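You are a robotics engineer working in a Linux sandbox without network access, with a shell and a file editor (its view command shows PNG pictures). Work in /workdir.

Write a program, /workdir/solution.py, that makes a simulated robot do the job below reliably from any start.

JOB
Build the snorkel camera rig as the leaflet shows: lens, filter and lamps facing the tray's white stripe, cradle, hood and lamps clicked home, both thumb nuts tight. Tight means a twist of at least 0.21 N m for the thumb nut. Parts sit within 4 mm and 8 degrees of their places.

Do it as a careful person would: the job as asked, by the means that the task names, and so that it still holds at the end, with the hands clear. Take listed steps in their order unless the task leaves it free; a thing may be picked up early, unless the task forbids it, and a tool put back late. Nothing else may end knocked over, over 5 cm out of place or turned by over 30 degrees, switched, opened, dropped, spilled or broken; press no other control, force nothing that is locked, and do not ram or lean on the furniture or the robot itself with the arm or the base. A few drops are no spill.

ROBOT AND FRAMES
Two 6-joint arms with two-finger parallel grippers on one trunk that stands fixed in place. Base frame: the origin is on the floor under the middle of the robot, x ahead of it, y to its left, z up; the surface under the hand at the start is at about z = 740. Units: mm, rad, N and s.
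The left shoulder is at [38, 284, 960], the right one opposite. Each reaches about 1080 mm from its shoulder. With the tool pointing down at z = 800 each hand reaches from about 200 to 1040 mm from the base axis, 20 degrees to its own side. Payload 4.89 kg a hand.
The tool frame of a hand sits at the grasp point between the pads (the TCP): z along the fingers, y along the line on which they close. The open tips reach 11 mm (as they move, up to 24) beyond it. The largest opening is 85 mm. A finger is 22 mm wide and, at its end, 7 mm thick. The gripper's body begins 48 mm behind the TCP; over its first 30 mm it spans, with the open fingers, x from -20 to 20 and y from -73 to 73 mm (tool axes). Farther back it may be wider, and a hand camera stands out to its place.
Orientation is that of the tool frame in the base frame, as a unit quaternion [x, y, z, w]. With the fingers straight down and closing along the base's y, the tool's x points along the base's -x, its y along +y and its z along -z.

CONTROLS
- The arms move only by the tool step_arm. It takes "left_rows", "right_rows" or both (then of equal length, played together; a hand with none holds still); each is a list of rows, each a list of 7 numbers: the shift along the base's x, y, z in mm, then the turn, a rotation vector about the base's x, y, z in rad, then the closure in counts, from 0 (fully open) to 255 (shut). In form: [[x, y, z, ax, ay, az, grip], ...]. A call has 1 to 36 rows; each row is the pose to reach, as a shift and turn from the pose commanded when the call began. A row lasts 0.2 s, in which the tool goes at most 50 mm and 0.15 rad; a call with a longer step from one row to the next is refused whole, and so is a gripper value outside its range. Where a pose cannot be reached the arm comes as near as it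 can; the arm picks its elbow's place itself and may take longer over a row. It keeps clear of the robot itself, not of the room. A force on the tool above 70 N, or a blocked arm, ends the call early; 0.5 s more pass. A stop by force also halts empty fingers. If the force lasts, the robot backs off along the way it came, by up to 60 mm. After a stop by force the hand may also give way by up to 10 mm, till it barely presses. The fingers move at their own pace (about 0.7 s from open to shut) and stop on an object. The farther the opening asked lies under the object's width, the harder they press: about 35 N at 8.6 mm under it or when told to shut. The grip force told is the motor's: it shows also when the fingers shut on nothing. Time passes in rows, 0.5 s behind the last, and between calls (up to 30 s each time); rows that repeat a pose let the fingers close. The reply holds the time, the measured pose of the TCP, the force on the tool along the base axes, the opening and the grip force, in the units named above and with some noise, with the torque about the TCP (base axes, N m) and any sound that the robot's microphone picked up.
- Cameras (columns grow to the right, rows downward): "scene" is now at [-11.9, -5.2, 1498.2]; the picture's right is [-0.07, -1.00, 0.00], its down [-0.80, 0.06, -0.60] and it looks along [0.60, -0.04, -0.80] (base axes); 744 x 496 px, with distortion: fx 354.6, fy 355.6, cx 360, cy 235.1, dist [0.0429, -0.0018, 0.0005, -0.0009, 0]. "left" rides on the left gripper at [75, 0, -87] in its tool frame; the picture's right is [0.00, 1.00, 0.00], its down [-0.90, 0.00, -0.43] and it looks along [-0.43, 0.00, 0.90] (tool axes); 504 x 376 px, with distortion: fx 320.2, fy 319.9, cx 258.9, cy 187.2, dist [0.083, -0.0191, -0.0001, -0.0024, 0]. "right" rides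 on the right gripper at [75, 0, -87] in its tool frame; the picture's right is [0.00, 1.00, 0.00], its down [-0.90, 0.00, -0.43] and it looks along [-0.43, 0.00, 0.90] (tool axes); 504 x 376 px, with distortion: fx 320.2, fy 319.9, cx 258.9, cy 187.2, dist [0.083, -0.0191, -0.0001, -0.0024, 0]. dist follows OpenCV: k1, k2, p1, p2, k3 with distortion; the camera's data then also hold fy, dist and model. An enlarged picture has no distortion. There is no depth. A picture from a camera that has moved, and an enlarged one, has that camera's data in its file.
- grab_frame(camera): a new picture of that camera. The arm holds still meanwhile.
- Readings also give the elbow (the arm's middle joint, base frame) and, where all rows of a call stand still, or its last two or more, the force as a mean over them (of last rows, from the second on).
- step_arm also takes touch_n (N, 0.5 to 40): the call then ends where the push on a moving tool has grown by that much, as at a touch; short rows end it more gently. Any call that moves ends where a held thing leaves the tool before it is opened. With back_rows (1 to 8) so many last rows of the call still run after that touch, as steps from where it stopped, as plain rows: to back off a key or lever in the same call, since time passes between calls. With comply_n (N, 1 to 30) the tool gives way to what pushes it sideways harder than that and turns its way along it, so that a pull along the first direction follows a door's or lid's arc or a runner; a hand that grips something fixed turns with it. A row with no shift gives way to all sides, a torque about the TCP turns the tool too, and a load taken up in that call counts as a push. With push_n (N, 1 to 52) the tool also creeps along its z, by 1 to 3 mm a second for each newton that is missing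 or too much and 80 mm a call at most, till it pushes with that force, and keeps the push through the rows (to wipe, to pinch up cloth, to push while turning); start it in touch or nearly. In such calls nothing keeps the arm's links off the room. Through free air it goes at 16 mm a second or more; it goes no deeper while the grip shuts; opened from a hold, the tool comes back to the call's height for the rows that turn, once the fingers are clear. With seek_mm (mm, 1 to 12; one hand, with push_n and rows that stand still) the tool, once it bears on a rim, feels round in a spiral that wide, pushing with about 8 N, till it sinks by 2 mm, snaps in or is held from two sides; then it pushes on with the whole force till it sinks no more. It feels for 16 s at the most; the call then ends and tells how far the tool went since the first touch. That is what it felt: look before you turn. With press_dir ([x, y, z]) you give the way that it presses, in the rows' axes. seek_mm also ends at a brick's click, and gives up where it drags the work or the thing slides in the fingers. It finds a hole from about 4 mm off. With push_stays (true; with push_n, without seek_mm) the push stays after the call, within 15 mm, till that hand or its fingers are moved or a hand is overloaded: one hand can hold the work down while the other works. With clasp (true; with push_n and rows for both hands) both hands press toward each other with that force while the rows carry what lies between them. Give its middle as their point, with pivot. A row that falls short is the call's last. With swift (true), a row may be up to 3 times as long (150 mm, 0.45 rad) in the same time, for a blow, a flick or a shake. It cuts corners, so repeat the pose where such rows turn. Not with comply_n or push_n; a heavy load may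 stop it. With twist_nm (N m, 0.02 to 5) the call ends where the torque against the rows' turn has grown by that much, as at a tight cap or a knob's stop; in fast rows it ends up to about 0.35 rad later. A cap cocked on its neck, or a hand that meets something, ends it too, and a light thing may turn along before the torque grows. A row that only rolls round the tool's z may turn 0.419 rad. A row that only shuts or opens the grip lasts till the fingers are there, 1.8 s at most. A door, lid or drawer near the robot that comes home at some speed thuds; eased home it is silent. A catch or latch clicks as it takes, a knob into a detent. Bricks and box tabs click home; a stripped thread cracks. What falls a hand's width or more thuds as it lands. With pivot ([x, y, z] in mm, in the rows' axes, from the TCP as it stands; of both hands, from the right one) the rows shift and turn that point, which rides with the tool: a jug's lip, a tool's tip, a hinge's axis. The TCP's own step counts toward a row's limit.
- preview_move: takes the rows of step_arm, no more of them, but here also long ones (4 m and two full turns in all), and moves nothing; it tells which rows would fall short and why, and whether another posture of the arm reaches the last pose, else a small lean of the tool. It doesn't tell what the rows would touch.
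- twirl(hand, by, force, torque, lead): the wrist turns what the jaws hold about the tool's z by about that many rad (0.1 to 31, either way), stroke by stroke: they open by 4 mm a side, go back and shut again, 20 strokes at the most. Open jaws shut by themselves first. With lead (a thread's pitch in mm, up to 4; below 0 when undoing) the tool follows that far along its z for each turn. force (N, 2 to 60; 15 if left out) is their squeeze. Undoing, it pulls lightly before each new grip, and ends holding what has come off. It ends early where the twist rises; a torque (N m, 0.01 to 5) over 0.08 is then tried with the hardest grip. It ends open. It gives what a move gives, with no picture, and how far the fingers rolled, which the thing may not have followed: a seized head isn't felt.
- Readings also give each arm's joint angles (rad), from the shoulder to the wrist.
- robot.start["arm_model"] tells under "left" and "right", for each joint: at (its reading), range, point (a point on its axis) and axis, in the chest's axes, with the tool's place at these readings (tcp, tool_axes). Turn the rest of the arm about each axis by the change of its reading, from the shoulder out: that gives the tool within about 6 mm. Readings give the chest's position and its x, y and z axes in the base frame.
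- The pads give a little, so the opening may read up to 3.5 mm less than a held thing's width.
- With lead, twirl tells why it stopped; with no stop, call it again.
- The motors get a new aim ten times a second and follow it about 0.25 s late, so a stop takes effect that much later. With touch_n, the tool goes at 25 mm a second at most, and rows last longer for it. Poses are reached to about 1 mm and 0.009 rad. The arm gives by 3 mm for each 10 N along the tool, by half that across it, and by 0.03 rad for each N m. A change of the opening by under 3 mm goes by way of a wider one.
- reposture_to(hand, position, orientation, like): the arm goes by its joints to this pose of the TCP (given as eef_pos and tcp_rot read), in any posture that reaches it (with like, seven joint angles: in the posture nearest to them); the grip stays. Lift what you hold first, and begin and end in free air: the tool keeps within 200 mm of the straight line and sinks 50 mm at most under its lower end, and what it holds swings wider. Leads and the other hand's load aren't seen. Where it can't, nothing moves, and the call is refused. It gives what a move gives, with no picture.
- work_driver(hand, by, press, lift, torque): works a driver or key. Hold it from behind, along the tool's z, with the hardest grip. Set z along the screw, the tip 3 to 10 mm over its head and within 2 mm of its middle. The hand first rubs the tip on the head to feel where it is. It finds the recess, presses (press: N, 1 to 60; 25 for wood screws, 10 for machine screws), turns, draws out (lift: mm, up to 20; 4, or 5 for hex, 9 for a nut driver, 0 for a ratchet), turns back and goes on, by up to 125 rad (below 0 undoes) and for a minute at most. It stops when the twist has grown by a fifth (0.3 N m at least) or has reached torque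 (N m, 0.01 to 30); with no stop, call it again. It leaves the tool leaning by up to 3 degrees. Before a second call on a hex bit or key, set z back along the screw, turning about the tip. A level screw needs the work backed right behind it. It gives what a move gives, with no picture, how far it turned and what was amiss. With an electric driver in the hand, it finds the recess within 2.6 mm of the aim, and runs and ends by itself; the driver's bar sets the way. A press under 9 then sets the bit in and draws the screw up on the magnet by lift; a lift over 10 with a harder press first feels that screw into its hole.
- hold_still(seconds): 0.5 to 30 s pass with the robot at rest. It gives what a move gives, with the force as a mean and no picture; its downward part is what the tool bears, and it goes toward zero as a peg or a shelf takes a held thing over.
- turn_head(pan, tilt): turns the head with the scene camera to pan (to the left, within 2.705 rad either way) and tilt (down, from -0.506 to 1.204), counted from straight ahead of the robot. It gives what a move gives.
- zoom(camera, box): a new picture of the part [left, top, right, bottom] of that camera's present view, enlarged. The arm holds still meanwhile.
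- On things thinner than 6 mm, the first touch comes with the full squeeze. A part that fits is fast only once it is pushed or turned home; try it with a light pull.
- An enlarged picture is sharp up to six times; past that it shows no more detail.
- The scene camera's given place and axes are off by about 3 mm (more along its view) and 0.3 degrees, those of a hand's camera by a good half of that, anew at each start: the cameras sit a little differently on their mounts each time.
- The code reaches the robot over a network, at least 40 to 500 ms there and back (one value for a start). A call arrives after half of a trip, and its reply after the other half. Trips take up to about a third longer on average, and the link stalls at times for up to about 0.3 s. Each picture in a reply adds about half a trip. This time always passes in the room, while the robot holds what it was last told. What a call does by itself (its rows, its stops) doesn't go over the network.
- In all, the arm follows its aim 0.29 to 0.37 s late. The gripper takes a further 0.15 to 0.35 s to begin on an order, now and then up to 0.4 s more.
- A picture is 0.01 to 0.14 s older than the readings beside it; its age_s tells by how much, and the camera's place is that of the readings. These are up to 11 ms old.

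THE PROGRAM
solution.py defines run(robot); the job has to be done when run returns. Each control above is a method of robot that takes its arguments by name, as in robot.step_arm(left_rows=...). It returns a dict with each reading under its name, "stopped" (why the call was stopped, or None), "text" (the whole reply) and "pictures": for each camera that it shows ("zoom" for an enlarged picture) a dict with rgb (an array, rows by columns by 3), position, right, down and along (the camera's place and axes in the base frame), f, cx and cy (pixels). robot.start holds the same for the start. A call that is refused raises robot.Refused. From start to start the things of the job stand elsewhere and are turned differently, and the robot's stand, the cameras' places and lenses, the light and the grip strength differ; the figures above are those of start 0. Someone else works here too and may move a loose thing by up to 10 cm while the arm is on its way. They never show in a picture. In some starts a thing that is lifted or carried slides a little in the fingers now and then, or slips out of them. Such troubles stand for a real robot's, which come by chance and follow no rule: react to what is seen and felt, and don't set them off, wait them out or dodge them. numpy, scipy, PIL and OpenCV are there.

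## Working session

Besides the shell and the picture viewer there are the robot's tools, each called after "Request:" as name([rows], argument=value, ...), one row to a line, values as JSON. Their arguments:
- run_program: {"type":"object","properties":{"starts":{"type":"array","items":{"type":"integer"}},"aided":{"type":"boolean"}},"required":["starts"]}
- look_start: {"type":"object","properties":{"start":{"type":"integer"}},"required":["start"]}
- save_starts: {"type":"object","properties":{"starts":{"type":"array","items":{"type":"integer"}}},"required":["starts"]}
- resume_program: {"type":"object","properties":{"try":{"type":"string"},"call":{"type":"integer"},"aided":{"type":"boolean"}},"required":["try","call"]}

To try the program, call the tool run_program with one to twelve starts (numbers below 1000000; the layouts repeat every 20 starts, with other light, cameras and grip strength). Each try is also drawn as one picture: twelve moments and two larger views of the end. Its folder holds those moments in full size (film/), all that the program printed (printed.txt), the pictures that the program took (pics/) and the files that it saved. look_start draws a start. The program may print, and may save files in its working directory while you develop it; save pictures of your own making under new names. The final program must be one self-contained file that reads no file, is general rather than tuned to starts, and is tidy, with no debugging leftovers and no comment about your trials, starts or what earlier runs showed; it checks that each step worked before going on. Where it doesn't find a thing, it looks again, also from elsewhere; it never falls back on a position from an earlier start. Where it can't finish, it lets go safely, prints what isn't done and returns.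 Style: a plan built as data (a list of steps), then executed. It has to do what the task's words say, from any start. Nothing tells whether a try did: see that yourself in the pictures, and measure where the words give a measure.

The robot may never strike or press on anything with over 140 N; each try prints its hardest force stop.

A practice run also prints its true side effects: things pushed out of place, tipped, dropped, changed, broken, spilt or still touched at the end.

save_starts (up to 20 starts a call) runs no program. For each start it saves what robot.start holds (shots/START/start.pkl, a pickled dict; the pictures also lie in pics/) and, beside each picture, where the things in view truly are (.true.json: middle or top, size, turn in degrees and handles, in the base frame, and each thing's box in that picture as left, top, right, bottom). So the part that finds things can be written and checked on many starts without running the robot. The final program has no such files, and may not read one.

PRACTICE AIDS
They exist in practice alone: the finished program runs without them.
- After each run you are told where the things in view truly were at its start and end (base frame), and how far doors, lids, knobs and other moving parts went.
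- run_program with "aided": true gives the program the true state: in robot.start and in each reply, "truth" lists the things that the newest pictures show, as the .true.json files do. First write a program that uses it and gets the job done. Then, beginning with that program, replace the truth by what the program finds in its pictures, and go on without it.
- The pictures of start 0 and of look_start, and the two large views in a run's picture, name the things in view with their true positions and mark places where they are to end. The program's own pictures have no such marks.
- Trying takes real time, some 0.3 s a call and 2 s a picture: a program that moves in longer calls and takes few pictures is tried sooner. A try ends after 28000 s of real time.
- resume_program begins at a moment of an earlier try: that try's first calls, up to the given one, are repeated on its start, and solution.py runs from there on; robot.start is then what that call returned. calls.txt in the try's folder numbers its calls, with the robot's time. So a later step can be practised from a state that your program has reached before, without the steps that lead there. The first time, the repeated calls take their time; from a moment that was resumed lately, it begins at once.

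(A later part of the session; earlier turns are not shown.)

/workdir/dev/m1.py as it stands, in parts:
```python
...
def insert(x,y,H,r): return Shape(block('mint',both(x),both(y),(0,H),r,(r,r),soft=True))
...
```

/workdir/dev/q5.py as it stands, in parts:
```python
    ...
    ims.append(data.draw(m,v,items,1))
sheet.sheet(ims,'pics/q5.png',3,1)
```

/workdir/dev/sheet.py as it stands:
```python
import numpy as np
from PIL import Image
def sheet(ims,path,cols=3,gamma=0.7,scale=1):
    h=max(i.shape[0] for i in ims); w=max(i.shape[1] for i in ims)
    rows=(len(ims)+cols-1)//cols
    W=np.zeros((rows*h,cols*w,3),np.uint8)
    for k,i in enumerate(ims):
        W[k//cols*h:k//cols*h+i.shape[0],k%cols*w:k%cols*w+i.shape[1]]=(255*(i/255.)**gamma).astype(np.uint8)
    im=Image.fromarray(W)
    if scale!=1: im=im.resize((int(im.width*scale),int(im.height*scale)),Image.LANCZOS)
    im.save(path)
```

Request:
run_program(starts=[200,201,202,203,204,205,206,207,208,209,210,211])

```text
start 200: the program ran to its end; ended at 1306 s after 492 calls; force stops 0; side effects: none; picture: runs/036_start200/film.png
truly, at the start (base frame, mm): camera tray middle [569.0, 10.0, 822.0], turned -90.0 degrees; snorkel camera middle [882.0, 264.0, 761.0], turned -18.0 degrees; anti-fog insert middle [663.0, 387.0, 766.0], turned -107.0 degrees; dive filter middle [626.0, 398.0, 775.0], turned -107.0 degrees; bridge bar middle [691.0, -88.0, 745.0], turned -88.0 degrees; trim weight middle [416.0, -406.0, 746.0], turned -162.0 degrees; hand grip middle [772.0, -409.0, 776.0], turned 144.0 degrees; foam float middle [484.0, -263.0, 754.0], turned -165.0 degrees; trim weight middle [359.0, -12.0, 746.0], turned 68.0 degrees; hand grip middle [546.0, -232.0, 776.0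], turned -2.0 degrees; foam float middle [696.0, -317.0, 754.0], turned 93.0 degrees; housing cradle middle [621.0, 223.0, 752.0], turned -148.0 degrees; housing hood middle [435.0, 108.0, 771.0], turned -44.0 degrees; thumb nut middle [461.0, -190.0, 747.0], turned -73.0 degrees; dive lamp middle [751.0, -238.0, 761.0], turned 163.0 degrees; thumb nut middle [612.0, -257.0, 747.0], turned 23.0 degrees
truly, at the end (base frame, mm): camera tray middle [568.0, 10.0, 822.0], turned -90.0 degrees; snorkel camera middle [567.0, 16.0, 785.0], turned -90.0 degrees; anti-fog insert middle [566.0, -22.0, 784.0], turned -90.0 degrees; dive filter middle [541.0, 16.0, 799.0], turned -90.0 degrees; bridge bar middle [568.0, 9.0, 843.0], turned -90.0 degrees; trim weight middle [567.0, 128.0, 760.0], turned -101.0 degrees; hand grip middle [568.0, 128.0, 802.0], turned -154.0 degrees; foam float middle [568.0, 128.0, 862.0], turned 150.0 degrees; trim weight middle [567.0, -108.0, 760.0], turned -167.0 degrees; hand grip middle [566.0, -108.0, 802.0], turned -28.0 degrees; foam float middle [567.0, -108.0, 862.0], turned 168.0 degrees; housing cradle middle [568.0, 10.0, 766.0], turned -90.0 degrees; housing hood middle [564.0, 10.0, 795.0], turned -90.0 degrees; thumb nut middle [568.0, 128.0, 883.0], turned -72.0 degrees; dive lamp middle [566.0, 128.0, 917.0], turned -90.0 degrees; thumb nut middle [567.0, -108.0, 883.0], turned 15.0 degrees
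done: cradle
done: camera
done: insert
done: hood
done: filter
weight: the weight is no longer in the right hand
done: weight
done: grip
done: bar
done: float
done: nut
done: lamp

start 201: the program ran to its end; ended at 1248 s after 474 calls; force stops 0; side effects: none; picture: runs/036_start201/film.png
truly, at the start (base frame, mm): camera tray middle [698.0, 128.0, 822.0], turned 80.0 degrees; snorkel camera middle [839.0, 426.0, 761.0], turned -147.0 degrees; anti-fog insert middle [739.0, 445.0, 766.0], turned -101.0 degrees; dive filter middle [701.0, 452.0, 775.0], turned -101.0 degrees; bridge bar middle [811.0, 53.0, 745.0], turned -94.0 degrees; trim weight middle [575.0, 120.0, 746.0], turned 105.0 degrees; hand grip middle [677.0, -182.0, 776.0], turned -162.0 degrees; foam float middle [478.0, 92.0, 754.0], turned -55.0 degrees; trim weight middle [739.0, -232.0, 746.0], turned -22.0 degrees; hand grip middle [877.0, -233.0, 776.0], turned -36.0 degrees; foam float middle [594.0, -407.0, 754.0], turned 49.0 degrees; housing cradle middle [462.0, 232.0, 752.0], turned -143.0 degrees; housing hood middle [599.0, 461.0, 771.0], turned 87.0 degrees; thumb nut middle [631.0, -237.0, 747.0], turned 177.0 degrees; dive lamp middle [794.0, -359.0, 761.0], turned 113.0 degrees; thumb nut middle [709.0, -99.0, 747.0], turned -121.0 degrees
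truly, at the end (base frame, mm): camera tray middle [698.0, 128.0, 822.0], turned 80.0 degrees; snorkel camera middle [696.0, 122.0, 785.0], turned 81.0 degrees; anti-fog insert middle [704.0, 159.0, 784.0], turned 80.0 degrees; dive filter middle [722.0, 117.0, 799.0], turned 80.0 degrees; bridge bar middle [698.0, 128.0, 843.0], turned 80.0 degrees; trim weight middle [718.0, 244.0, 760.0], turned 169.0 degrees; hand grip middle [717.0, 244.0, 802.0], turned -143.0 degrees; foam float middle [718.0, 243.0, 862.0], turned 55.0 degrees; trim weight middle [678.0, 11.0, 760.0], turned -78.0 degrees; hand grip middle [677.0, 11.0, 802.0], turned -12.0 degrees; foam float middle [678.0, 12.0, 862.0], turned 144.0 degrees; housing cradle middle [698.0, 128.0, 766.0], turned 81.0 degrees; housing hood middle [701.0, 127.0, 795.0], turned 81.0 degrees; thumb nut middle [678.0, 11.0, 883.0], turned 171.0 degrees; dive lamp middle [680.0, 11.0, 917.0], turned 80.0 degrees; thumb nut middle [718.0, 244.0, 883.0], turned -126.0 degrees
done: cradle
done: camera
done: insert
done: hood
done: filter
done: weight
done: grip
done: bar
done: float
done: nut
done: lamp

start 202: the program ran to its end; ended at 1309 s after 556 calls; force stops 0; side effects: none; picture: runs/036_start202/film.png
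truly, at the start (base frame, mm): camera tray middle [590.0, 135.0, 822.0], turned -99.0 degrees; snorkel camera middle [824.0, 305.0, 761.0], turned -80.0 degrees; anti-fog insert middle [787.0, 421.0, 766.0], turned -70.0 degrees; dive filter middle [751.0, 408.0, 775.0], turned -70.0 degrees; bridge bar middle [709.0, 147.0, 745.0], turned 82.0 degrees; trim weight middle [568.0, -153.0, 746.0], turned -103.0 degrees; hand grip middle [476.0, 60.0, 776.0], turned 12.0 degrees; foam float middle [633.0, -297.0, 754.0], turned 142.0 degrees; trim weight middle [506.0, -76.0, 746.0], turned -75.0 degrees; hand grip middle [575.0, -59.0, 776.0], turned -76.0 degrees; foam float middle [734.0, -85.0, 754.0], turned 67.0 degrees; housing cradle middle [591.0, 415.0, 752.0], turned -130.0 degrees; housing hood middle [404.0, 363.0, 771.0], turned 32.0 degrees; thumb nut middle [528.0, -304.0, 747.0], turned 160.0 degrees; dive lamp middle [835.0, -261.0, 761.0], turned 74.0 degrees; thumb nut middle [391.0, -135.0, 747.0], turned 100.0 degrees
truly, at the end (base frame, mm): camera tray middle [589.0, 134.0, 822.0], turned -99.0 degrees; snorkel camera middle [589.0, 140.0, 785.0], turned -100.0 degrees; anti-fog insert middle [584.0, 101.0, 784.0], turned -99.0 degrees; dive filter middle [564.0, 145.0, 799.0], turned -99.0 degrees; bridge bar middle [589.0, 135.0, 843.0], turned 81.0 degrees; trim weight middle [570.0, 18.0, 760.0], turned -127.0 degrees; hand grip middle [569.0, 18.0, 802.0], turned -17.0 degrees; foam float middle [570.0, 18.0, 862.0], turned -135.0 degrees; trim weight middle [608.0, 251.0, 760.0], turned -56.0 degrees; hand grip middle [608.0, 250.0, 802.0], turned -56.0 degrees; foam float middle [608.0, 251.0, 862.0], turned 162.0 degrees; housing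 cradle middle [589.0, 134.0, 766.0], turned -100.0 degrees; housing hood middle [585.0, 135.0, 795.0], turned -99.0 degrees; thumb nut middle [570.0, 18.0, 883.0], turned 178.0 degrees; dive lamp middle [568.0, 18.0, 917.0], turned -99.0 degrees; thumb nut middle [608.0, 251.0, 883.0], turned 108.0 degrees
done: cradle
done: camera
done: insert
done: hood
done: filter
done: weight
grip: the grip is caught
done: grip
done: bar
done: float
done: nut
lamp: the lamp is no longer in the left hand
done: lamp

start 203: the program ran to its end; ended at 949 s after 502 calls; force stops 0; side effects: none; picture: runs/036_start203/film.png
truly, at the start (base frame, mm): camera tray middle [651.0, -140.0, 822.0], turned 10.0 degrees; snorkel camera middle [705.0, 13.0, 761.0], turned -88.0 degrees; anti-fog insert middle [738.0, 220.0, 766.0], turned -67.0 degrees; dive filter middle [703.0, 205.0, 775.0], turned -67.0 degrees; bridge bar middle [430.0, 24.0, 745.0], turned -96.0 degrees; trim weight middle [653.0, -341.0, 746.0], turned -87.0 degrees; hand grip middle [587.0, -317.0, 776.0], turned -112.0 degrees; foam float middle [811.0, -364.0, 754.0], turned 137.0 degrees; trim weight middle [727.0, -410.0, 746.0], turned 172.0 degrees; hand grip middle [837.0, -439.0, 776.0], turned 103.0 degrees; foam float middle [777.0, 8.0, 754.0], turned 170.0 degrees; housing cradle middle [531.0, -10.0, 752.0], turned -154.0 degrees; housing hood middle [453.0, 347.0, 771.0], turned 169.0 degrees; thumb nut middle [686.0, -261.0, 747.0], turned 34.0 degrees; dive lamp middle [594.0, -414.0, 761.0], turned 97.0 degrees; thumb nut middle [417.0, -340.0, 747.0], turned 5.0 degrees
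truly, at the end (base frame, mm): camera tray middle [434.0, -532.0, 830.0], turned -13.0 degrees; snorkel camera middle [431.0, -517.0, 796.0], turned -13.0 degrees; anti-fog insert middle [468.0, -526.0, 795.0], turned -15.0 degrees; dive filter middle [424.0, -546.0, 799.0], turned -13.0 degrees; bridge bar middle [430.0, 24.0, 745.0], turned -96.0 degrees; trim weight middle [653.0, -341.0, 746.0], turned -87.0 degrees; hand grip middle [487.0, -449.0, 754.0], turned 4.0 degrees; foam float middle [811.0, -364.0, 754.0], turned 137.0 degrees; trim weight middle [325.0, -482.0, 773.0], turned 102.0 degrees; hand grip middle [837.0, -439.0, 776.0], turned 103.0 degrees; foam float middle [777.0, 8.0, 754.0], turned 170.0 degrees; housing cradle middle [439.0, -511.0, 779.0], turned -13.0 degrees; housing hood middle [435.0, -525.0, 804.0], turned -13.0 degrees; thumb nut middle [686.0, -261.0, 747.0], turned 34.0 degrees; dive lamp middle [595.0, -436.0, 761.0], turned 159.0 degrees; thumb nut middle [417.0, -340.0, 747.0], turned 5.0 degrees
done: cradle
done: camera
done: insert
done: hood
done: filter
weight: the weight is no longer in the right hand
weight: the tray is not where it was
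weight: the weight has moved
weight: the tray is not where it was
weight: the tray is not where it was
weight: the tray is not where it was
weight: the tray is not where it was
weight: the tray is not where it was
stopped: found no way to mount the weight. Not done: weight, grip, bar, float, nut, lamp

start 204: the program ran to its end; ended at 1007 s after 513 calls; force stops 0; side effects: none; picture: runs/036_start204/film.png
truly, at the start (base frame, mm): camera tray middle [719.0, 60.0, 822.0], turned -90.0 degrees; snorkel camera middle [977.0, 338.0, 761.0], turned -91.0 degrees; anti-fog insert middle [903.0, 365.0, 766.0], turned -84.0 degrees; dive filter middle [865.0, 362.0, 775.0], turned -84.0 degrees; bridge bar middle [828.0, -22.0, 745.0], turned -85.0 degrees; trim weight middle [703.0, -147.0, 746.0], turned 121.0 degrees; hand grip middle [894.0, 77.0, 776.0], turned 91.0 degrees; foam float middle [616.0, -24.0, 754.0], turned 74.0 degrees; trim weight middle [806.0, -327.0, 746.0], turned 72.0 degrees; hand grip middle [569.0, -129.0, 776.0], turned -64.0 degrees; foam float middle [676.0, -282.0, 754.0], turned 138.0 degrees; housing cradle middle [758.0, 316.0, 752.0], turned -103.0 degrees; housing hood middle [655.0, 460.0, 771.0], turned -156.0 degrees; thumb nut middle [878.0, -372.0, 747.0], turned 106.0 degrees; dive lamp middle [652.0, -365.0, 761.0], turned 175.0 degrees; thumb nut middle [596.0, -214.0, 747.0], turned -154.0 degrees
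truly, at the end (base frame, mm): camera tray middle [718.0, 63.0, 822.0], turned -90.0 degrees; snorkel camera middle [718.0, 70.0, 785.0], turned -90.0 degrees; anti-fog insert middle [718.0, 31.0, 784.0], turned -91.0 degrees; dive filter middle [692.0, 70.0, 799.0], turned -90.0 degrees; bridge bar middle [742.0, 59.0, 827.0], turned -102.0 degrees; trim weight middle [719.0, 181.0, 760.0], turned 130.0 degrees; hand grip middle [718.0, -55.0, 802.0], turned 136.0 degrees; foam float middle [616.0, -24.0, 754.0], turned 74.0 degrees; trim weight middle [717.0, -55.0, 760.0], turned 28.0 degrees; hand grip middle [719.0, 181.0, 802.0], turned -31.0 degrees; foam float middle [676.0, -282.0, 754.0], turned 138.0 degrees; housing cradle middle [718.0, 63.0, 766.0], turned -90.0 degrees; housing hood middle [715.0, 63.0, 795.0], turned -90.0 degrees; thumb nut middle [878.0, -372.0, 747.0], turned 106.0 degrees; dive lamp middle [652.0, -365.0, 761.0], turned 175.0 degrees; thumb nut middle [596.0, -214.0, 747.0], turned -154.0 degrees
done: cradle
done: camera
done: insert
done: hood
done: filter
done: weight
done: grip
bar: the bar is caught
bar: the bar is caught
bar: the bar is caught
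bar: the bar is caught
bar: the bar is caught
bar: the bar is caught
bar: the bar is caught
stopped: found no way to mount the bar. Not done: bar, float, nut, lamp

start 205: the program ran to its end; ended at 1238 s after 450 calls; force stops 0; side effects: none; picture: runs/036_start205/film.png
truly, at the start (base frame, mm): camera tray middle [589.0, -29.0, 822.0], turned 165.0 degrees; snorkel camera middle [836.0, 155.0, 761.0], turned 130.0 degrees; anti-fog insert middle [742.0, 268.0, 766.0], turned -120.0 degrees; dive filter middle [709.0, 287.0, 775.0], turned -120.0 degrees; bridge bar middle [800.0, -98.0, 745.0], turned 93.0 degrees; trim weight middle [705.0, -547.0, 746.0], turned 7.0 degrees; hand grip middle [772.0, -499.0, 776.0], turned -30.0 degrees; foam float middle [892.0, -270.0, 754.0], turned -169.0 degrees; trim weight middle [910.0, -402.0, 746.0], turned 129.0 degrees; hand grip middle [657.0, -158.0, 776.0], turned -7.0 degrees; foam float middle [790.0, -314.0, 754.0], turned 119.0 degrees; housing cradle middle [552.0, 142.0, 752.0], turned 134.0 degrees; housing hood middle [598.0, 389.0, 771.0], turned -42.0 degrees; thumb nut middle [727.0, -211.0, 747.0], turned 70.0 degrees; dive lamp middle [571.0, -236.0, 761.0], turned 120.0 degrees; thumb nut middle [660.0, -290.0, 747.0], turned 93.0 degrees
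truly, at the end (base frame, mm): camera tray middle [589.0, -29.0, 822.0], turned 165.0 degrees; snorkel camera middle [595.0, -32.0, 785.0], turned 165.0 degrees; anti-fog insert middle [558.0, -22.0, 784.0], turned 164.0 degrees; dive filter middle [602.0, -5.0, 799.0], turned 164.0 degrees; bridge bar middle [589.0, -30.0, 843.0], turned -15.0 degrees; trim weight middle [703.0, -60.0, 760.0], turned 91.0 degrees; hand grip middle [475.0, 2.0, 802.0], turned 62.0 degrees; foam float middle [475.0, 1.0, 862.0], turned 131.0 degrees; trim weight middle [475.0, 1.0, 760.0], turned -157.0 degrees; hand grip middle [703.0, -59.0, 802.0], turned -4.0 degrees; foam float middle [702.0, -60.0, 862.0], turned 102.0 degrees; housing cradle middle [589.0, -29.0, 766.0], turned 165.0 degrees; housing hood middle [589.0, -26.0, 795.0], turned 165.0 degrees; thumb nut middle [475.0, 2.0, 883.0], turned 57.0 degrees; dive lamp middle [703.0, -58.0, 917.0], turned 166.0 degrees; thumb nut middle [702.0, -60.0, 883.0], turned 83.0 degrees
done: cradle
done: camera
done: insert
done: hood
done: filter
done: weight
done: grip
done: bar
done: float
done: nut
done: lamp

start 206: the program ran to its end; ended at 1148 s after 447 calls; force stops 0; side effects: none; picture: runs/036_start206/film.png
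truly, at the start (base frame, mm): camera tray middle [669.0, 10.0, 822.0], turned -90.0 degrees; snorkel camera middle [477.0, 14.0, 761.0], turned -169.0 degrees; anti-fog insert middle [753.0, 374.0, 766.0], turned -91.0 degrees; dive filter middle [714.0, 375.0, 775.0], turned -91.0 degrees; bridge bar middle [842.0, 91.0, 745.0], turned -91.0 degrees; trim weight middle [575.0, -75.0, 746.0], turned -116.0 degrees; hand grip middle [773.0, -27.0, 776.0], turned -81.0 degrees; foam float middle [446.0, -69.0, 754.0], turned 68.0 degrees; trim weight middle [736.0, -385.0, 746.0], turned 38.0 degrees; hand grip middle [732.0, -176.0, 776.0], turned -164.0 degrees; foam float middle [903.0, -306.0, 754.0], turned 22.0 degrees; housing cradle middle [451.0, 217.0, 752.0], turned -30.0 degrees; housing hood middle [926.0, 298.0, 771.0], turned -142.0 degrees; thumb nut middle [734.0, -242.0, 747.0], turned 147.0 degrees; dive lamp middle [942.0, -424.0, 761.0], turned -6.0 degrees; thumb nut middle [615.0, -312.0, 747.0], turned 38.0 degrees
truly, at the end (base frame, mm): camera tray middle [669.0, 10.0, 822.0], turned -90.0 degrees; snorkel camera middle [668.0, 17.0, 785.0], turned -90.0 degrees; anti-fog insert middle [669.0, -23.0, 784.0], turned -90.0 degrees; dive filter middle [642.0, 16.0, 799.0], turned -90.0 degrees; bridge bar middle [669.0, 10.0, 843.0], turned -90.0 degrees; trim weight middle [669.0, -108.0, 760.0], turned -130.0 degrees; hand grip middle [669.0, 128.0, 802.0], turned -123.0 degrees; foam float middle [669.0, 128.0, 862.0], turned 22.0 degrees; trim weight middle [669.0, 128.0, 760.0], turned 53.0 degrees; hand grip middle [669.0, -108.0, 802.0], turned 174.0 degrees; foam float middle [669.0, -108.0, 862.0], turned 69.0 degrees; housing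 cradle middle [669.0, 10.0, 766.0], turned -90.0 degrees; housing hood middle [665.0, 10.0, 795.0], turned -90.0 degrees; thumb nut middle [669.0, -108.0, 883.0], turned 138.0 degrees; dive lamp middle [667.0, -108.0, 917.0], turned -90.0 degrees; thumb nut middle [669.0, 128.0, 883.0], turned 39.0 degrees
done: cradle
done: camera
done: insert
done: hood
done: filter
done: weight
done: grip
done: bar
done: float
done: nut
done: lamp

start 207: the program ran to its end; ended at 1530 s after 585 calls; force stops 0; side effects: none; picture: runs/036_start207/film.png
truly, at the start (base frame, mm): camera tray middle [548.0, -54.0, 822.0], turned 9.0 degrees; snorkel camera middle [407.0, 172.0, 761.0], turned -158.0 degrees; anti-fog insert middle [709.0, 316.0, 766.0], turned -83.0 degrees; dive filter middle [671.0, 311.0, 775.0], turned -83.0 degrees; bridge bar middle [806.0, 30.0, 745.0], turned -99.0 degrees; trim weight middle [436.0, -195.0, 746.0], turned -158.0 degrees; hand grip middle [513.0, -239.0, 776.0], turned -16.0 degrees; foam float middle [597.0, -200.0, 754.0], turned -169.0 degrees; trim weight middle [749.0, -256.0, 746.0], turned -62.0 degrees; hand grip middle [874.0, -306.0, 776.0], turned -61.0 degrees; foam float middle [697.0, -375.0, 754.0], turned -101.0 degrees; housing cradle middle [597.0, 82.0, 752.0], turned -62.0 degrees; housing hood middle [560.0, 298.0, 771.0], turned -15.0 degrees; thumb nut middle [660.0, -202.0, 747.0], turned 170.0 degrees; dive lamp middle [777.0, -457.0, 761.0], turned 80.0 degrees; thumb nut middle [685.0, -257.0, 747.0], turned 141.0 degrees
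truly, at the end (base frame, mm): camera tray middle [548.0, -53.0, 822.0], turned 9.0 degrees; snorkel camera middle [541.0, -54.0, 785.0], turned 9.0 degrees; anti-fog insert middle [579.0, -48.0, 784.0], turned 10.0 degrees; dive filter middle [545.0, -80.0, 799.0], turned 9.0 degrees; bridge bar middle [548.0, -53.0, 843.0], turned -171.0 degrees; trim weight middle [431.0, -72.0, 760.0], turned 135.0 degrees; hand grip middle [431.0, -73.0, 802.0], turned -66.0 degrees; foam float middle [431.0, -72.0, 862.0], turned -161.0 degrees; trim weight middle [665.0, -35.0, 760.0], turned 12.0 degrees; hand grip middle [664.0, -34.0, 802.0], turned -23.0 degrees; foam float middle [664.0, -34.0, 862.0], turned -76.0 degrees; housing cradle middle [548.0, -53.0, 766.0], turned 9.0 degrees; housing hood middle [548.0, -57.0, 795.0], turned 9.0 degrees; thumb nut middle [664.0, -35.0, 883.0], turned -139.0 degrees; dive lamp middle [664.0, -37.0, 917.0], turned 9.0 degrees; thumb nut middle [431.0, -72.0, 883.0], turned 148.0 degrees
done: cradle
camera: the camera has moved
done: camera
insert: the insert is no longer in the left hand
done: insert
hood: the hood is no longer in the left hand
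done: hood
done: filter
weight: the weight is no longer in the left hand
done: weight
done: grip
bar: the bar is no longer in the right hand
done: bar
done: float
done: nut
done: lamp

start 208: the program ran to its end; ended at 1138 s after 445 calls; force stops 0; side effects: none; picture: runs/036_start208/film.png
truly, at the start (base frame, mm): camera tray middle [719.0, 60.0, 822.0], turned -90.0 degrees; snorkel camera middle [678.0, 288.0, 761.0], turned 102.0 degrees; anti-fog insert middle [718.0, 384.0, 766.0], turned -101.0 degrees; dive filter middle [681.0, 391.0, 775.0], turned -101.0 degrees; bridge bar middle [844.0, 124.0, 745.0], turned -90.0 degrees; trim weight middle [675.0, -140.0, 746.0], turned -103.0 degrees; hand grip middle [873.0, -332.0, 776.0], turned -179.0 degrees; foam float middle [816.0, -419.0, 754.0], turned 40.0 degrees; trim weight middle [616.0, -21.0, 746.0], turned -113.0 degrees; hand grip middle [762.0, -247.0, 776.0], turned 122.0 degrees; foam float middle [512.0, -18.0, 754.0], turned -174.0 degrees; housing cradle middle [552.0, 131.0, 752.0], turned -8.0 degrees; housing hood middle [740.0, 516.0, 771.0], turned 148.0 degrees; thumb nut middle [949.0, -218.0, 747.0], turned 43.0 degrees; dive lamp middle [834.0, -239.0, 761.0], turned 95.0 degrees; thumb nut middle [765.0, -154.0, 747.0], turned -32.0 degrees
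truly, at the end (base frame, mm): camera tray middle [720.0, 60.0, 822.0], turned -89.0 degrees; snorkel camera middle [721.0, 67.0, 785.0], turned -89.0 degrees; anti-fog insert middle [721.0, 28.0, 784.0], turned -90.0 degrees; dive filter middle [693.0, 67.0, 799.0], turned -90.0 degrees; bridge bar middle [720.0, 61.0, 843.0], turned 91.0 degrees; trim weight middle [719.0, 178.0, 760.0], turned -87.0 degrees; hand grip middle [721.0, -58.0, 802.0], turned -164.0 degrees; foam float middle [722.0, -58.0, 862.0], turned 147.0 degrees; trim weight middle [721.0, -58.0, 760.0], turned -128.0 degrees; hand grip middle [719.0, 178.0, 802.0], turned 156.0 degrees; foam float middle [719.0, 178.0, 862.0], turned 128.0 degrees; housing cradle middle [720.0, 60.0, 766.0], turned -89.0 degrees; housing hood middle [716.0, 60.0, 795.0], turned -90.0 degrees; thumb nut middle [721.0, -58.0, 883.0], turned 35.0 degrees; dive lamp middle [719.0, -58.0, 917.0], turned -90.0 degrees; thumb nut middle [719.0, 178.0, 883.0], turned -57.0 degrees
done: cradle
done: camera
done: insert
done: hood
done: filter
done: weight
done: grip
done: bar
done: float
done: nut
done: lamp

start 209: the program ran to its end; ended at 1079 s after 426 calls; force stops 0; side effects: none; picture: runs/036_start209/film.png
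truly, at the start (base frame, mm): camera tray middle [487.0, 13.0, 822.0], turned 68.0 degrees; snorkel camera middle [685.0, 259.0, 761.0], turned 112.0 degrees; anti-fog insert middle [772.0, 377.0, 766.0], turned -74.0 degrees; dive filter middle [735.0, 367.0, 775.0], turned -74.0 degrees; bridge bar middle [732.0, -15.0, 745.0], turned -89.0 degrees; trim weight middle [664.0, -54.0, 746.0], turned 107.0 degrees; hand grip middle [776.0, -207.0, 776.0], turned -162.0 degrees; foam float middle [646.0, 42.0, 754.0], turned -102.0 degrees; trim weight middle [541.0, -336.0, 746.0], turned 59.0 degrees; hand grip middle [726.0, -292.0, 776.0], turned -59.0 degrees; foam float middle [511.0, -208.0, 754.0], turned -14.0 degrees; housing cradle middle [644.0, 142.0, 752.0], turned 8.0 degrees; housing hood middle [428.0, 322.0, 771.0], turned 97.0 degrees; thumb nut middle [850.0, -352.0, 747.0], turned -72.0 degrees; dive lamp middle [640.0, -138.0, 761.0], turned 20.0 degrees; thumb nut middle [662.0, -454.0, 747.0], turned -75.0 degrees
truly, at the end (base frame, mm): camera tray middle [486.0, 13.0, 822.0], turned 69.0 degrees; snorkel camera middle [483.0, 8.0, 785.0], turned 69.0 degrees; anti-fog insert middle [497.0, 43.0, 784.0], turned 69.0 degrees; dive filter middle [508.0, -2.0, 799.0], turned 69.0 degrees; bridge bar middle [486.0, 13.0, 843.0], turned -111.0 degrees; trim weight middle [530.0, 124.0, 760.0], turned 40.0 degrees; hand grip middle [442.0, -96.0, 802.0], turned -48.0 degrees; foam float middle [529.0, 124.0, 862.0], turned -67.0 degrees; trim weight middle [444.0, -97.0, 760.0], turned -159.0 degrees; hand grip middle [529.0, 124.0, 802.0], turned -4.0 degrees; foam float middle [443.0, -96.0, 862.0], turned 38.0 degrees; housing cradle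 middle [486.0, 13.0, 766.0], turned 69.0 degrees; housing hood middle [489.0, 12.0, 795.0], turned 69.0 degrees; thumb nut middle [529.0, 123.0, 883.0], turned -60.0 degrees; dive lamp middle [445.0, -97.0, 917.0], turned 69.0 degrees; thumb nut middle [443.0, -96.0, 883.0], turned -61.0 degrees
done: cradle
done: camera
done: insert
done: hood
done: filter
done: weight
done: grip
done: bar
done: float
done: nut
done: lamp

start 210: the program ran to its end; ended at 1176 s after 459 calls; force stops 0; side effects: none; picture: runs/036_start210/film.png
truly, at the start (base frame, mm): camera tray middle [554.0, 37.0, 822.0], turned -4.0 degrees; snorkel camera middle [828.0, 375.0, 761.0], turned -92.0 degrees; anti-fog insert middle [717.0, 288.0, 766.0], turned -88.0 degrees; dive filter middle [679.0, 287.0, 775.0], turned -88.0 degrees; bridge bar middle [735.0, -177.0, 745.0], turned 83.0 degrees; trim weight middle [993.0, -242.0, 746.0], turned 43.0 degrees; hand grip middle [457.0, -377.0, 776.0], turned 32.0 degrees; foam float middle [590.0, -389.0, 754.0], turned 33.0 degrees; trim weight middle [497.0, -506.0, 746.0], turned -24.0 degrees; hand grip middle [613.0, -72.0, 776.0], turned 91.0 degrees; foam float middle [986.0, -330.0, 754.0], turned 98.0 degrees; housing cradle middle [534.0, 156.0, 752.0], turned -165.0 degrees; housing hood middle [522.0, 313.0, 771.0], turned 100.0 degrees; thumb nut middle [558.0, -113.0, 747.0], turned 81.0 degrees; dive lamp middle [774.0, -482.0, 761.0], turned 16.0 degrees; thumb nut middle [585.0, -172.0, 747.0], turned 119.0 degrees
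truly, at the end (base frame, mm): camera tray middle [553.0, 38.0, 822.0], turned -4.0 degrees; snorkel camera middle [547.0, 39.0, 785.0], turned -4.0 degrees; anti-fog insert middle [585.0, 37.0, 784.0], turned -4.0 degrees; dive filter middle [545.0, 12.0, 799.0], turned -3.0 degrees; bridge bar middle [553.0, 38.0, 843.0], turned -4.0 degrees; trim weight middle [671.0, 30.0, 760.0], turned 72.0 degrees; hand grip middle [671.0, 30.0, 802.0], turned 87.0 degrees; foam float middle [435.0, 46.0, 862.0], turned 45.0 degrees; trim weight middle [436.0, 46.0, 760.0], turned 3.0 degrees; hand grip middle [436.0, 46.0, 802.0], turned 147.0 degrees; foam float middle [670.0, 30.0, 862.0], turned 94.0 degrees; housing cradle middle [553.0, 38.0, 766.0], turned -4.0 degrees; housing hood middle [553.0, 34.0, 795.0], turned -4.0 degrees; thumb nut middle [671.0, 30.0, 883.0], turned 68.0 degrees; dive lamp middle [671.0, 28.0, 917.0], turned -4.0 degrees; thumb nut middle [436.0, 46.0, 883.0], turned 128.0 degrees
done: cradle
done: camera
done: insert
hood: the hood has moved
done: hood
done: filter
done: weight
done: grip
done: bar
done: float
done: nut
done: lamp

start 211: the program ran to its end; ended at 1064 s after 417 calls; force stops 0; side effects: none; picture: runs/036_start211/film.png
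truly, at the start (base frame, mm): camera tray middle [579.0, -53.0, 822.0], turned -76.0 degrees; snorkel camera middle [735.0, 77.0, 761.0], turned 76.0 degrees; anti-fog insert middle [735.0, 239.0, 766.0], turned -65.0 degrees; dive filter middle [700.0, 223.0, 775.0], turned -65.0 degrees; bridge bar middle [823.0, -138.0, 745.0], turned 83.0 degrees; trim weight middle [567.0, -305.0, 746.0], turned -38.0 degrees; hand grip middle [904.0, -279.0, 776.0], turned -60.0 degrees; foam float middle [788.0, -366.0, 754.0], turned -70.0 degrees; trim weight middle [717.0, -192.0, 746.0], turned -47.0 degrees; hand grip middle [756.0, -7.0, 776.0], turned 177.0 degrees; foam float middle [545.0, -418.0, 754.0], turned 168.0 degrees; housing cradle middle [541.0, 380.0, 752.0], turned 117.0 degrees; housing hood middle [538.0, 172.0, 771.0], turned -103.0 degrees; thumb nut middle [684.0, -471.0, 747.0], turned -40.0 degrees; dive lamp middle [761.0, -506.0, 761.0], turned 42.0 degrees; thumb nut middle [691.0, -317.0, 747.0], turned -109.0 degrees
truly, at the end (base frame, mm): camera tray middle [579.0, -53.0, 822.0], turned -76.0 degrees; snorkel camera middle [578.0, -46.0, 785.0], turned -76.0 degrees; anti-fog insert middle [587.0, -84.0, 784.0], turned -76.0 degrees; dive filter middle [553.0, -53.0, 799.0], turned -76.0 degrees; bridge bar middle [579.0, -52.0, 843.0], turned -76.0 degrees; trim weight middle [551.0, 61.0, 760.0], turned -28.0 degrees; hand grip middle [551.0, 62.0, 802.0], turned -33.0 degrees; foam float middle [551.0, 61.0, 862.0], turned 35.0 degrees; trim weight middle [608.0, -167.0, 760.0], turned -78.0 degrees; hand grip middle [607.0, -168.0, 802.0], turned 174.0 degrees; foam float middle [607.0, -167.0, 862.0], turned 105.0 degrees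; housing cradle middle [579.0, -53.0, 766.0], turned -76.0 degrees; housing hood middle [575.0, -54.0, 795.0], turned -76.0 degrees; thumb nut middle [607.0, -167.0, 883.0], turned -32.0 degrees; dive lamp middle [605.0, -168.0, 917.0], turned -76.0 degrees; thumb nut middle [551.0, 62.0, 883.0], turned -109.0 degrees
done: cradle
done: camera
done: insert
done: hood
done: filter
done: weight
done: grip
done: bar
done: float
done: nut
done: lamp
```

```bash
cd /workdir; for s in 203 204; do ls runs/036_start$s/pics | grep png | sed 's/_zoom.png//' | tr '\n' ' '; echo; done; head -3 runs/036_start203/calls.txt
```

```text
000_left.png 000_right.png 000_scene.png 005 006 007 008 011 013 016 017 021 024 026 027 030 034 038 047 048 059 062 066 070 078 079 088 092 096 103 104 113 116 121 124 131 132 145 149 152 161 162 173 176 180 187 188 203 204 205 206 210 218 220 226 229 232 235 238 242 244 246 249 253 255 257 260 266 268 270 272 274 276 279 282 283 286 287 288 289 294 301 303 309 312 314 316 319 323 325 327 330 333 336 338 341 346 348 350 353 355 357 359 362 363 366 369 371 374 376 378 384 391 393 398 401 403 406 408 415 419 422 424 427 429 432 434 436 438 440 443 444 445 446 451 458 460 462 463 466 467 468 469 474 481 483 485 486 489 490 491 492 496 504 506 508 509 512 513 514 515 519 527 529 531 532 535 536 537 538 542 549 551 553 554 
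000_left.png 000_right.png 000_scene.png 005 006 007 008 011 013 016 017 022 025 027 028 033 035 039 049 050 062 065 067 071 080 081 091 094 097 104 105 115 117 120 123 132 133 146 148 152 159 160 170 173 177 185 186 201 206 209 218 219 232 234 237 244 245 262 265 266 279 281 284 291 292 303 305 309 316 317 337 338 339 340 342 344 347 349 352 355 364 372 374 376 380 383 390 391 416 417 418 419 421 423 425 427 431 434 446 447 448 449 452 454 456 458 460 463 476 477 478 479 481 483 485 487 490 493 508 509 510 511 513 515 517 519 522 525 537 538 539 540 542 544 546 548 552 555 
1 3.2 s step_arm
2 5.8 s step_arm
3 6.9 s turn_head
```

View /workdir/runs/036_start203/film.png

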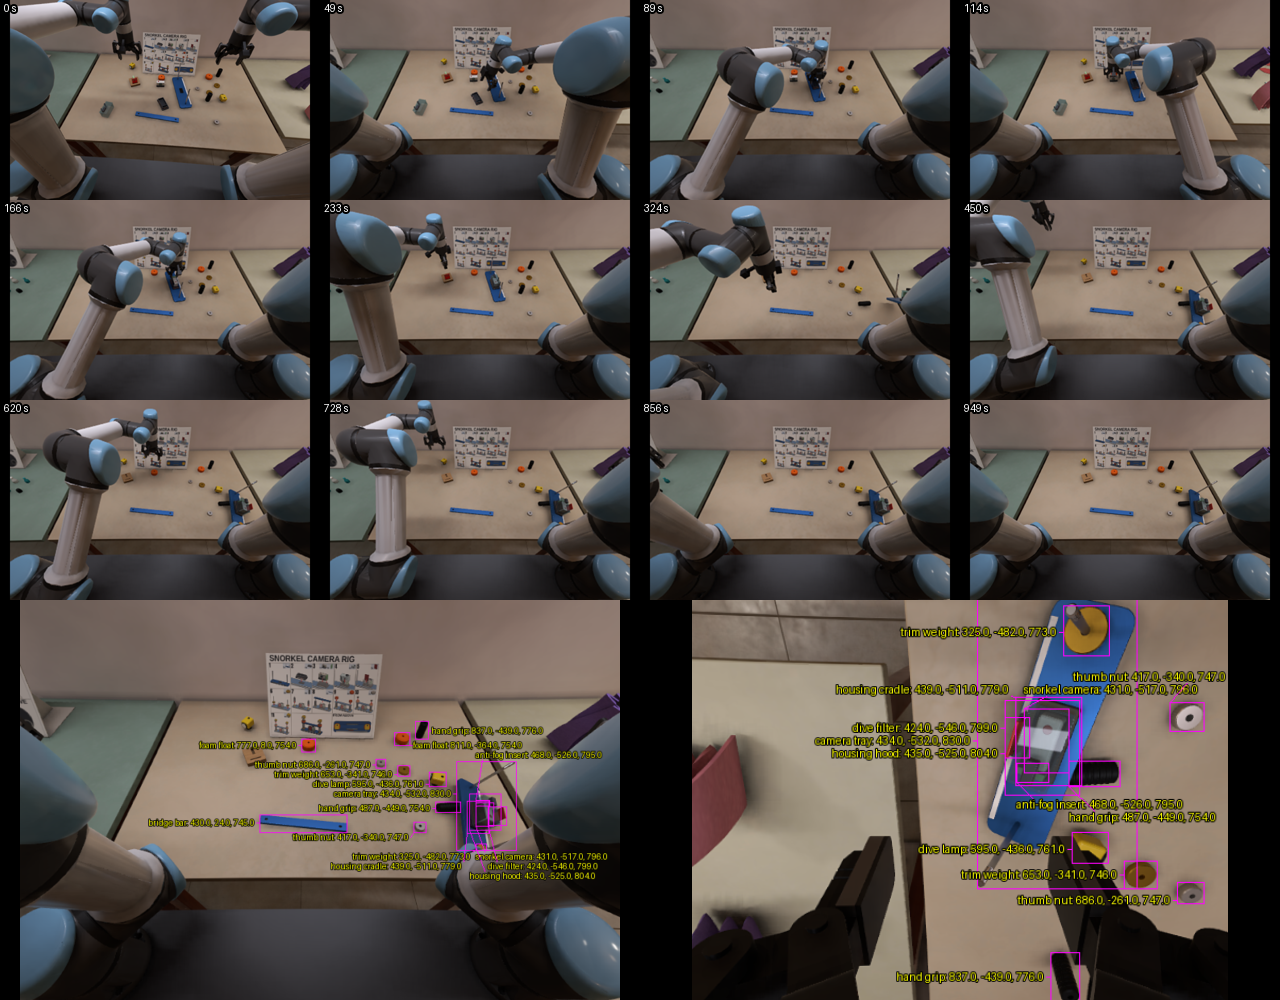

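```bash
cd /workdir && cat > dev/ps.py <<'EOF'
"""sheet of a try's own pictures: ps.py RUN n n ..."""
import sys,numpy as np,cv2; sys.path.insert(0,'dev')
import sheet
from PIL import Image
ims=[]
for n in sys.argv[2:]:
    im=np.array(Image.open('runs/%s/pics/%03d_zoom.png'%(sys.argv[1],int(n))).convert('RGB').resize((480,360),Image.LANCZOS)); cv2.putText(im,n,(5,22),0,.7,(255,255,255),2); ims.append(im)
sheet.sheet(ims,'pics/q5.png',3,.75)
EOF
python dev/ps.py 036_start204 316 317 342 344 347 349 372 390 391; awk '$1>=168 && $1<=192' runs/036_start203/calls.txt | tr '\n' ';'; echo; awk '$1>=285 && $1<=315' runs/036_start204/calls.txt | tr '\n' ';'
```

```text
168 311.2 s step_arm;169 312.3 s turn_head;170 312.4 s zoom;171 312.5 s zoom;172 312.6 s zoom;173 312.8 s zoom;174 317.1 s step_arm;175 320.7 s step_arm;176 322.1 s step_arm;177 322.1 s zoom;178 324.4 s step_arm;179 328.0 s step_arm;180 329.3 s step_arm;181 330.9 s step_arm;182 334.7 s step_arm;183 336.0 s step_arm;184 336.1 s zoom;185 339.4 s step_arm;186 339.5 s zoom;187 342.2 s step_arm;188 345.8 s step_arm;189 347.2 s step_arm;190 350.6 s step_arm;191 350.6 s zoom;192 355.1 s step_arm;
285 538.6 s step_arm;286 540.0 s step_arm;287 541.4 s step_arm;288 542.4 s step_arm;289 544.5 s step_arm;290 545.9 s step_arm;291 547.2 s step_arm;292 551.1 s step_arm;293 552.3 s turn_head;294 552.5 s zoom;295 552.9 s zoom;296 553.2 s zoom;297 553.5 s zoom;298 559.9 s step_arm;299 560.2 s zoom;300 564.4 s step_arm;301 564.7 s zoom;302 568.5 s step_arm;303 568.8 s zoom;304 572.6 s step_arm;305 573.0 s zoom;306 581.7 s step_arm;307 583.5 s step_arm;308 583.8 s zoom;309 585.2 s step_arm;310 588.4 s step_arm;311 588.6 s zoom;312 590.9 s step_arm;313 591.9 s step_arm;314 594.2 s step_arm;315 596.4 s step_arm;
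```

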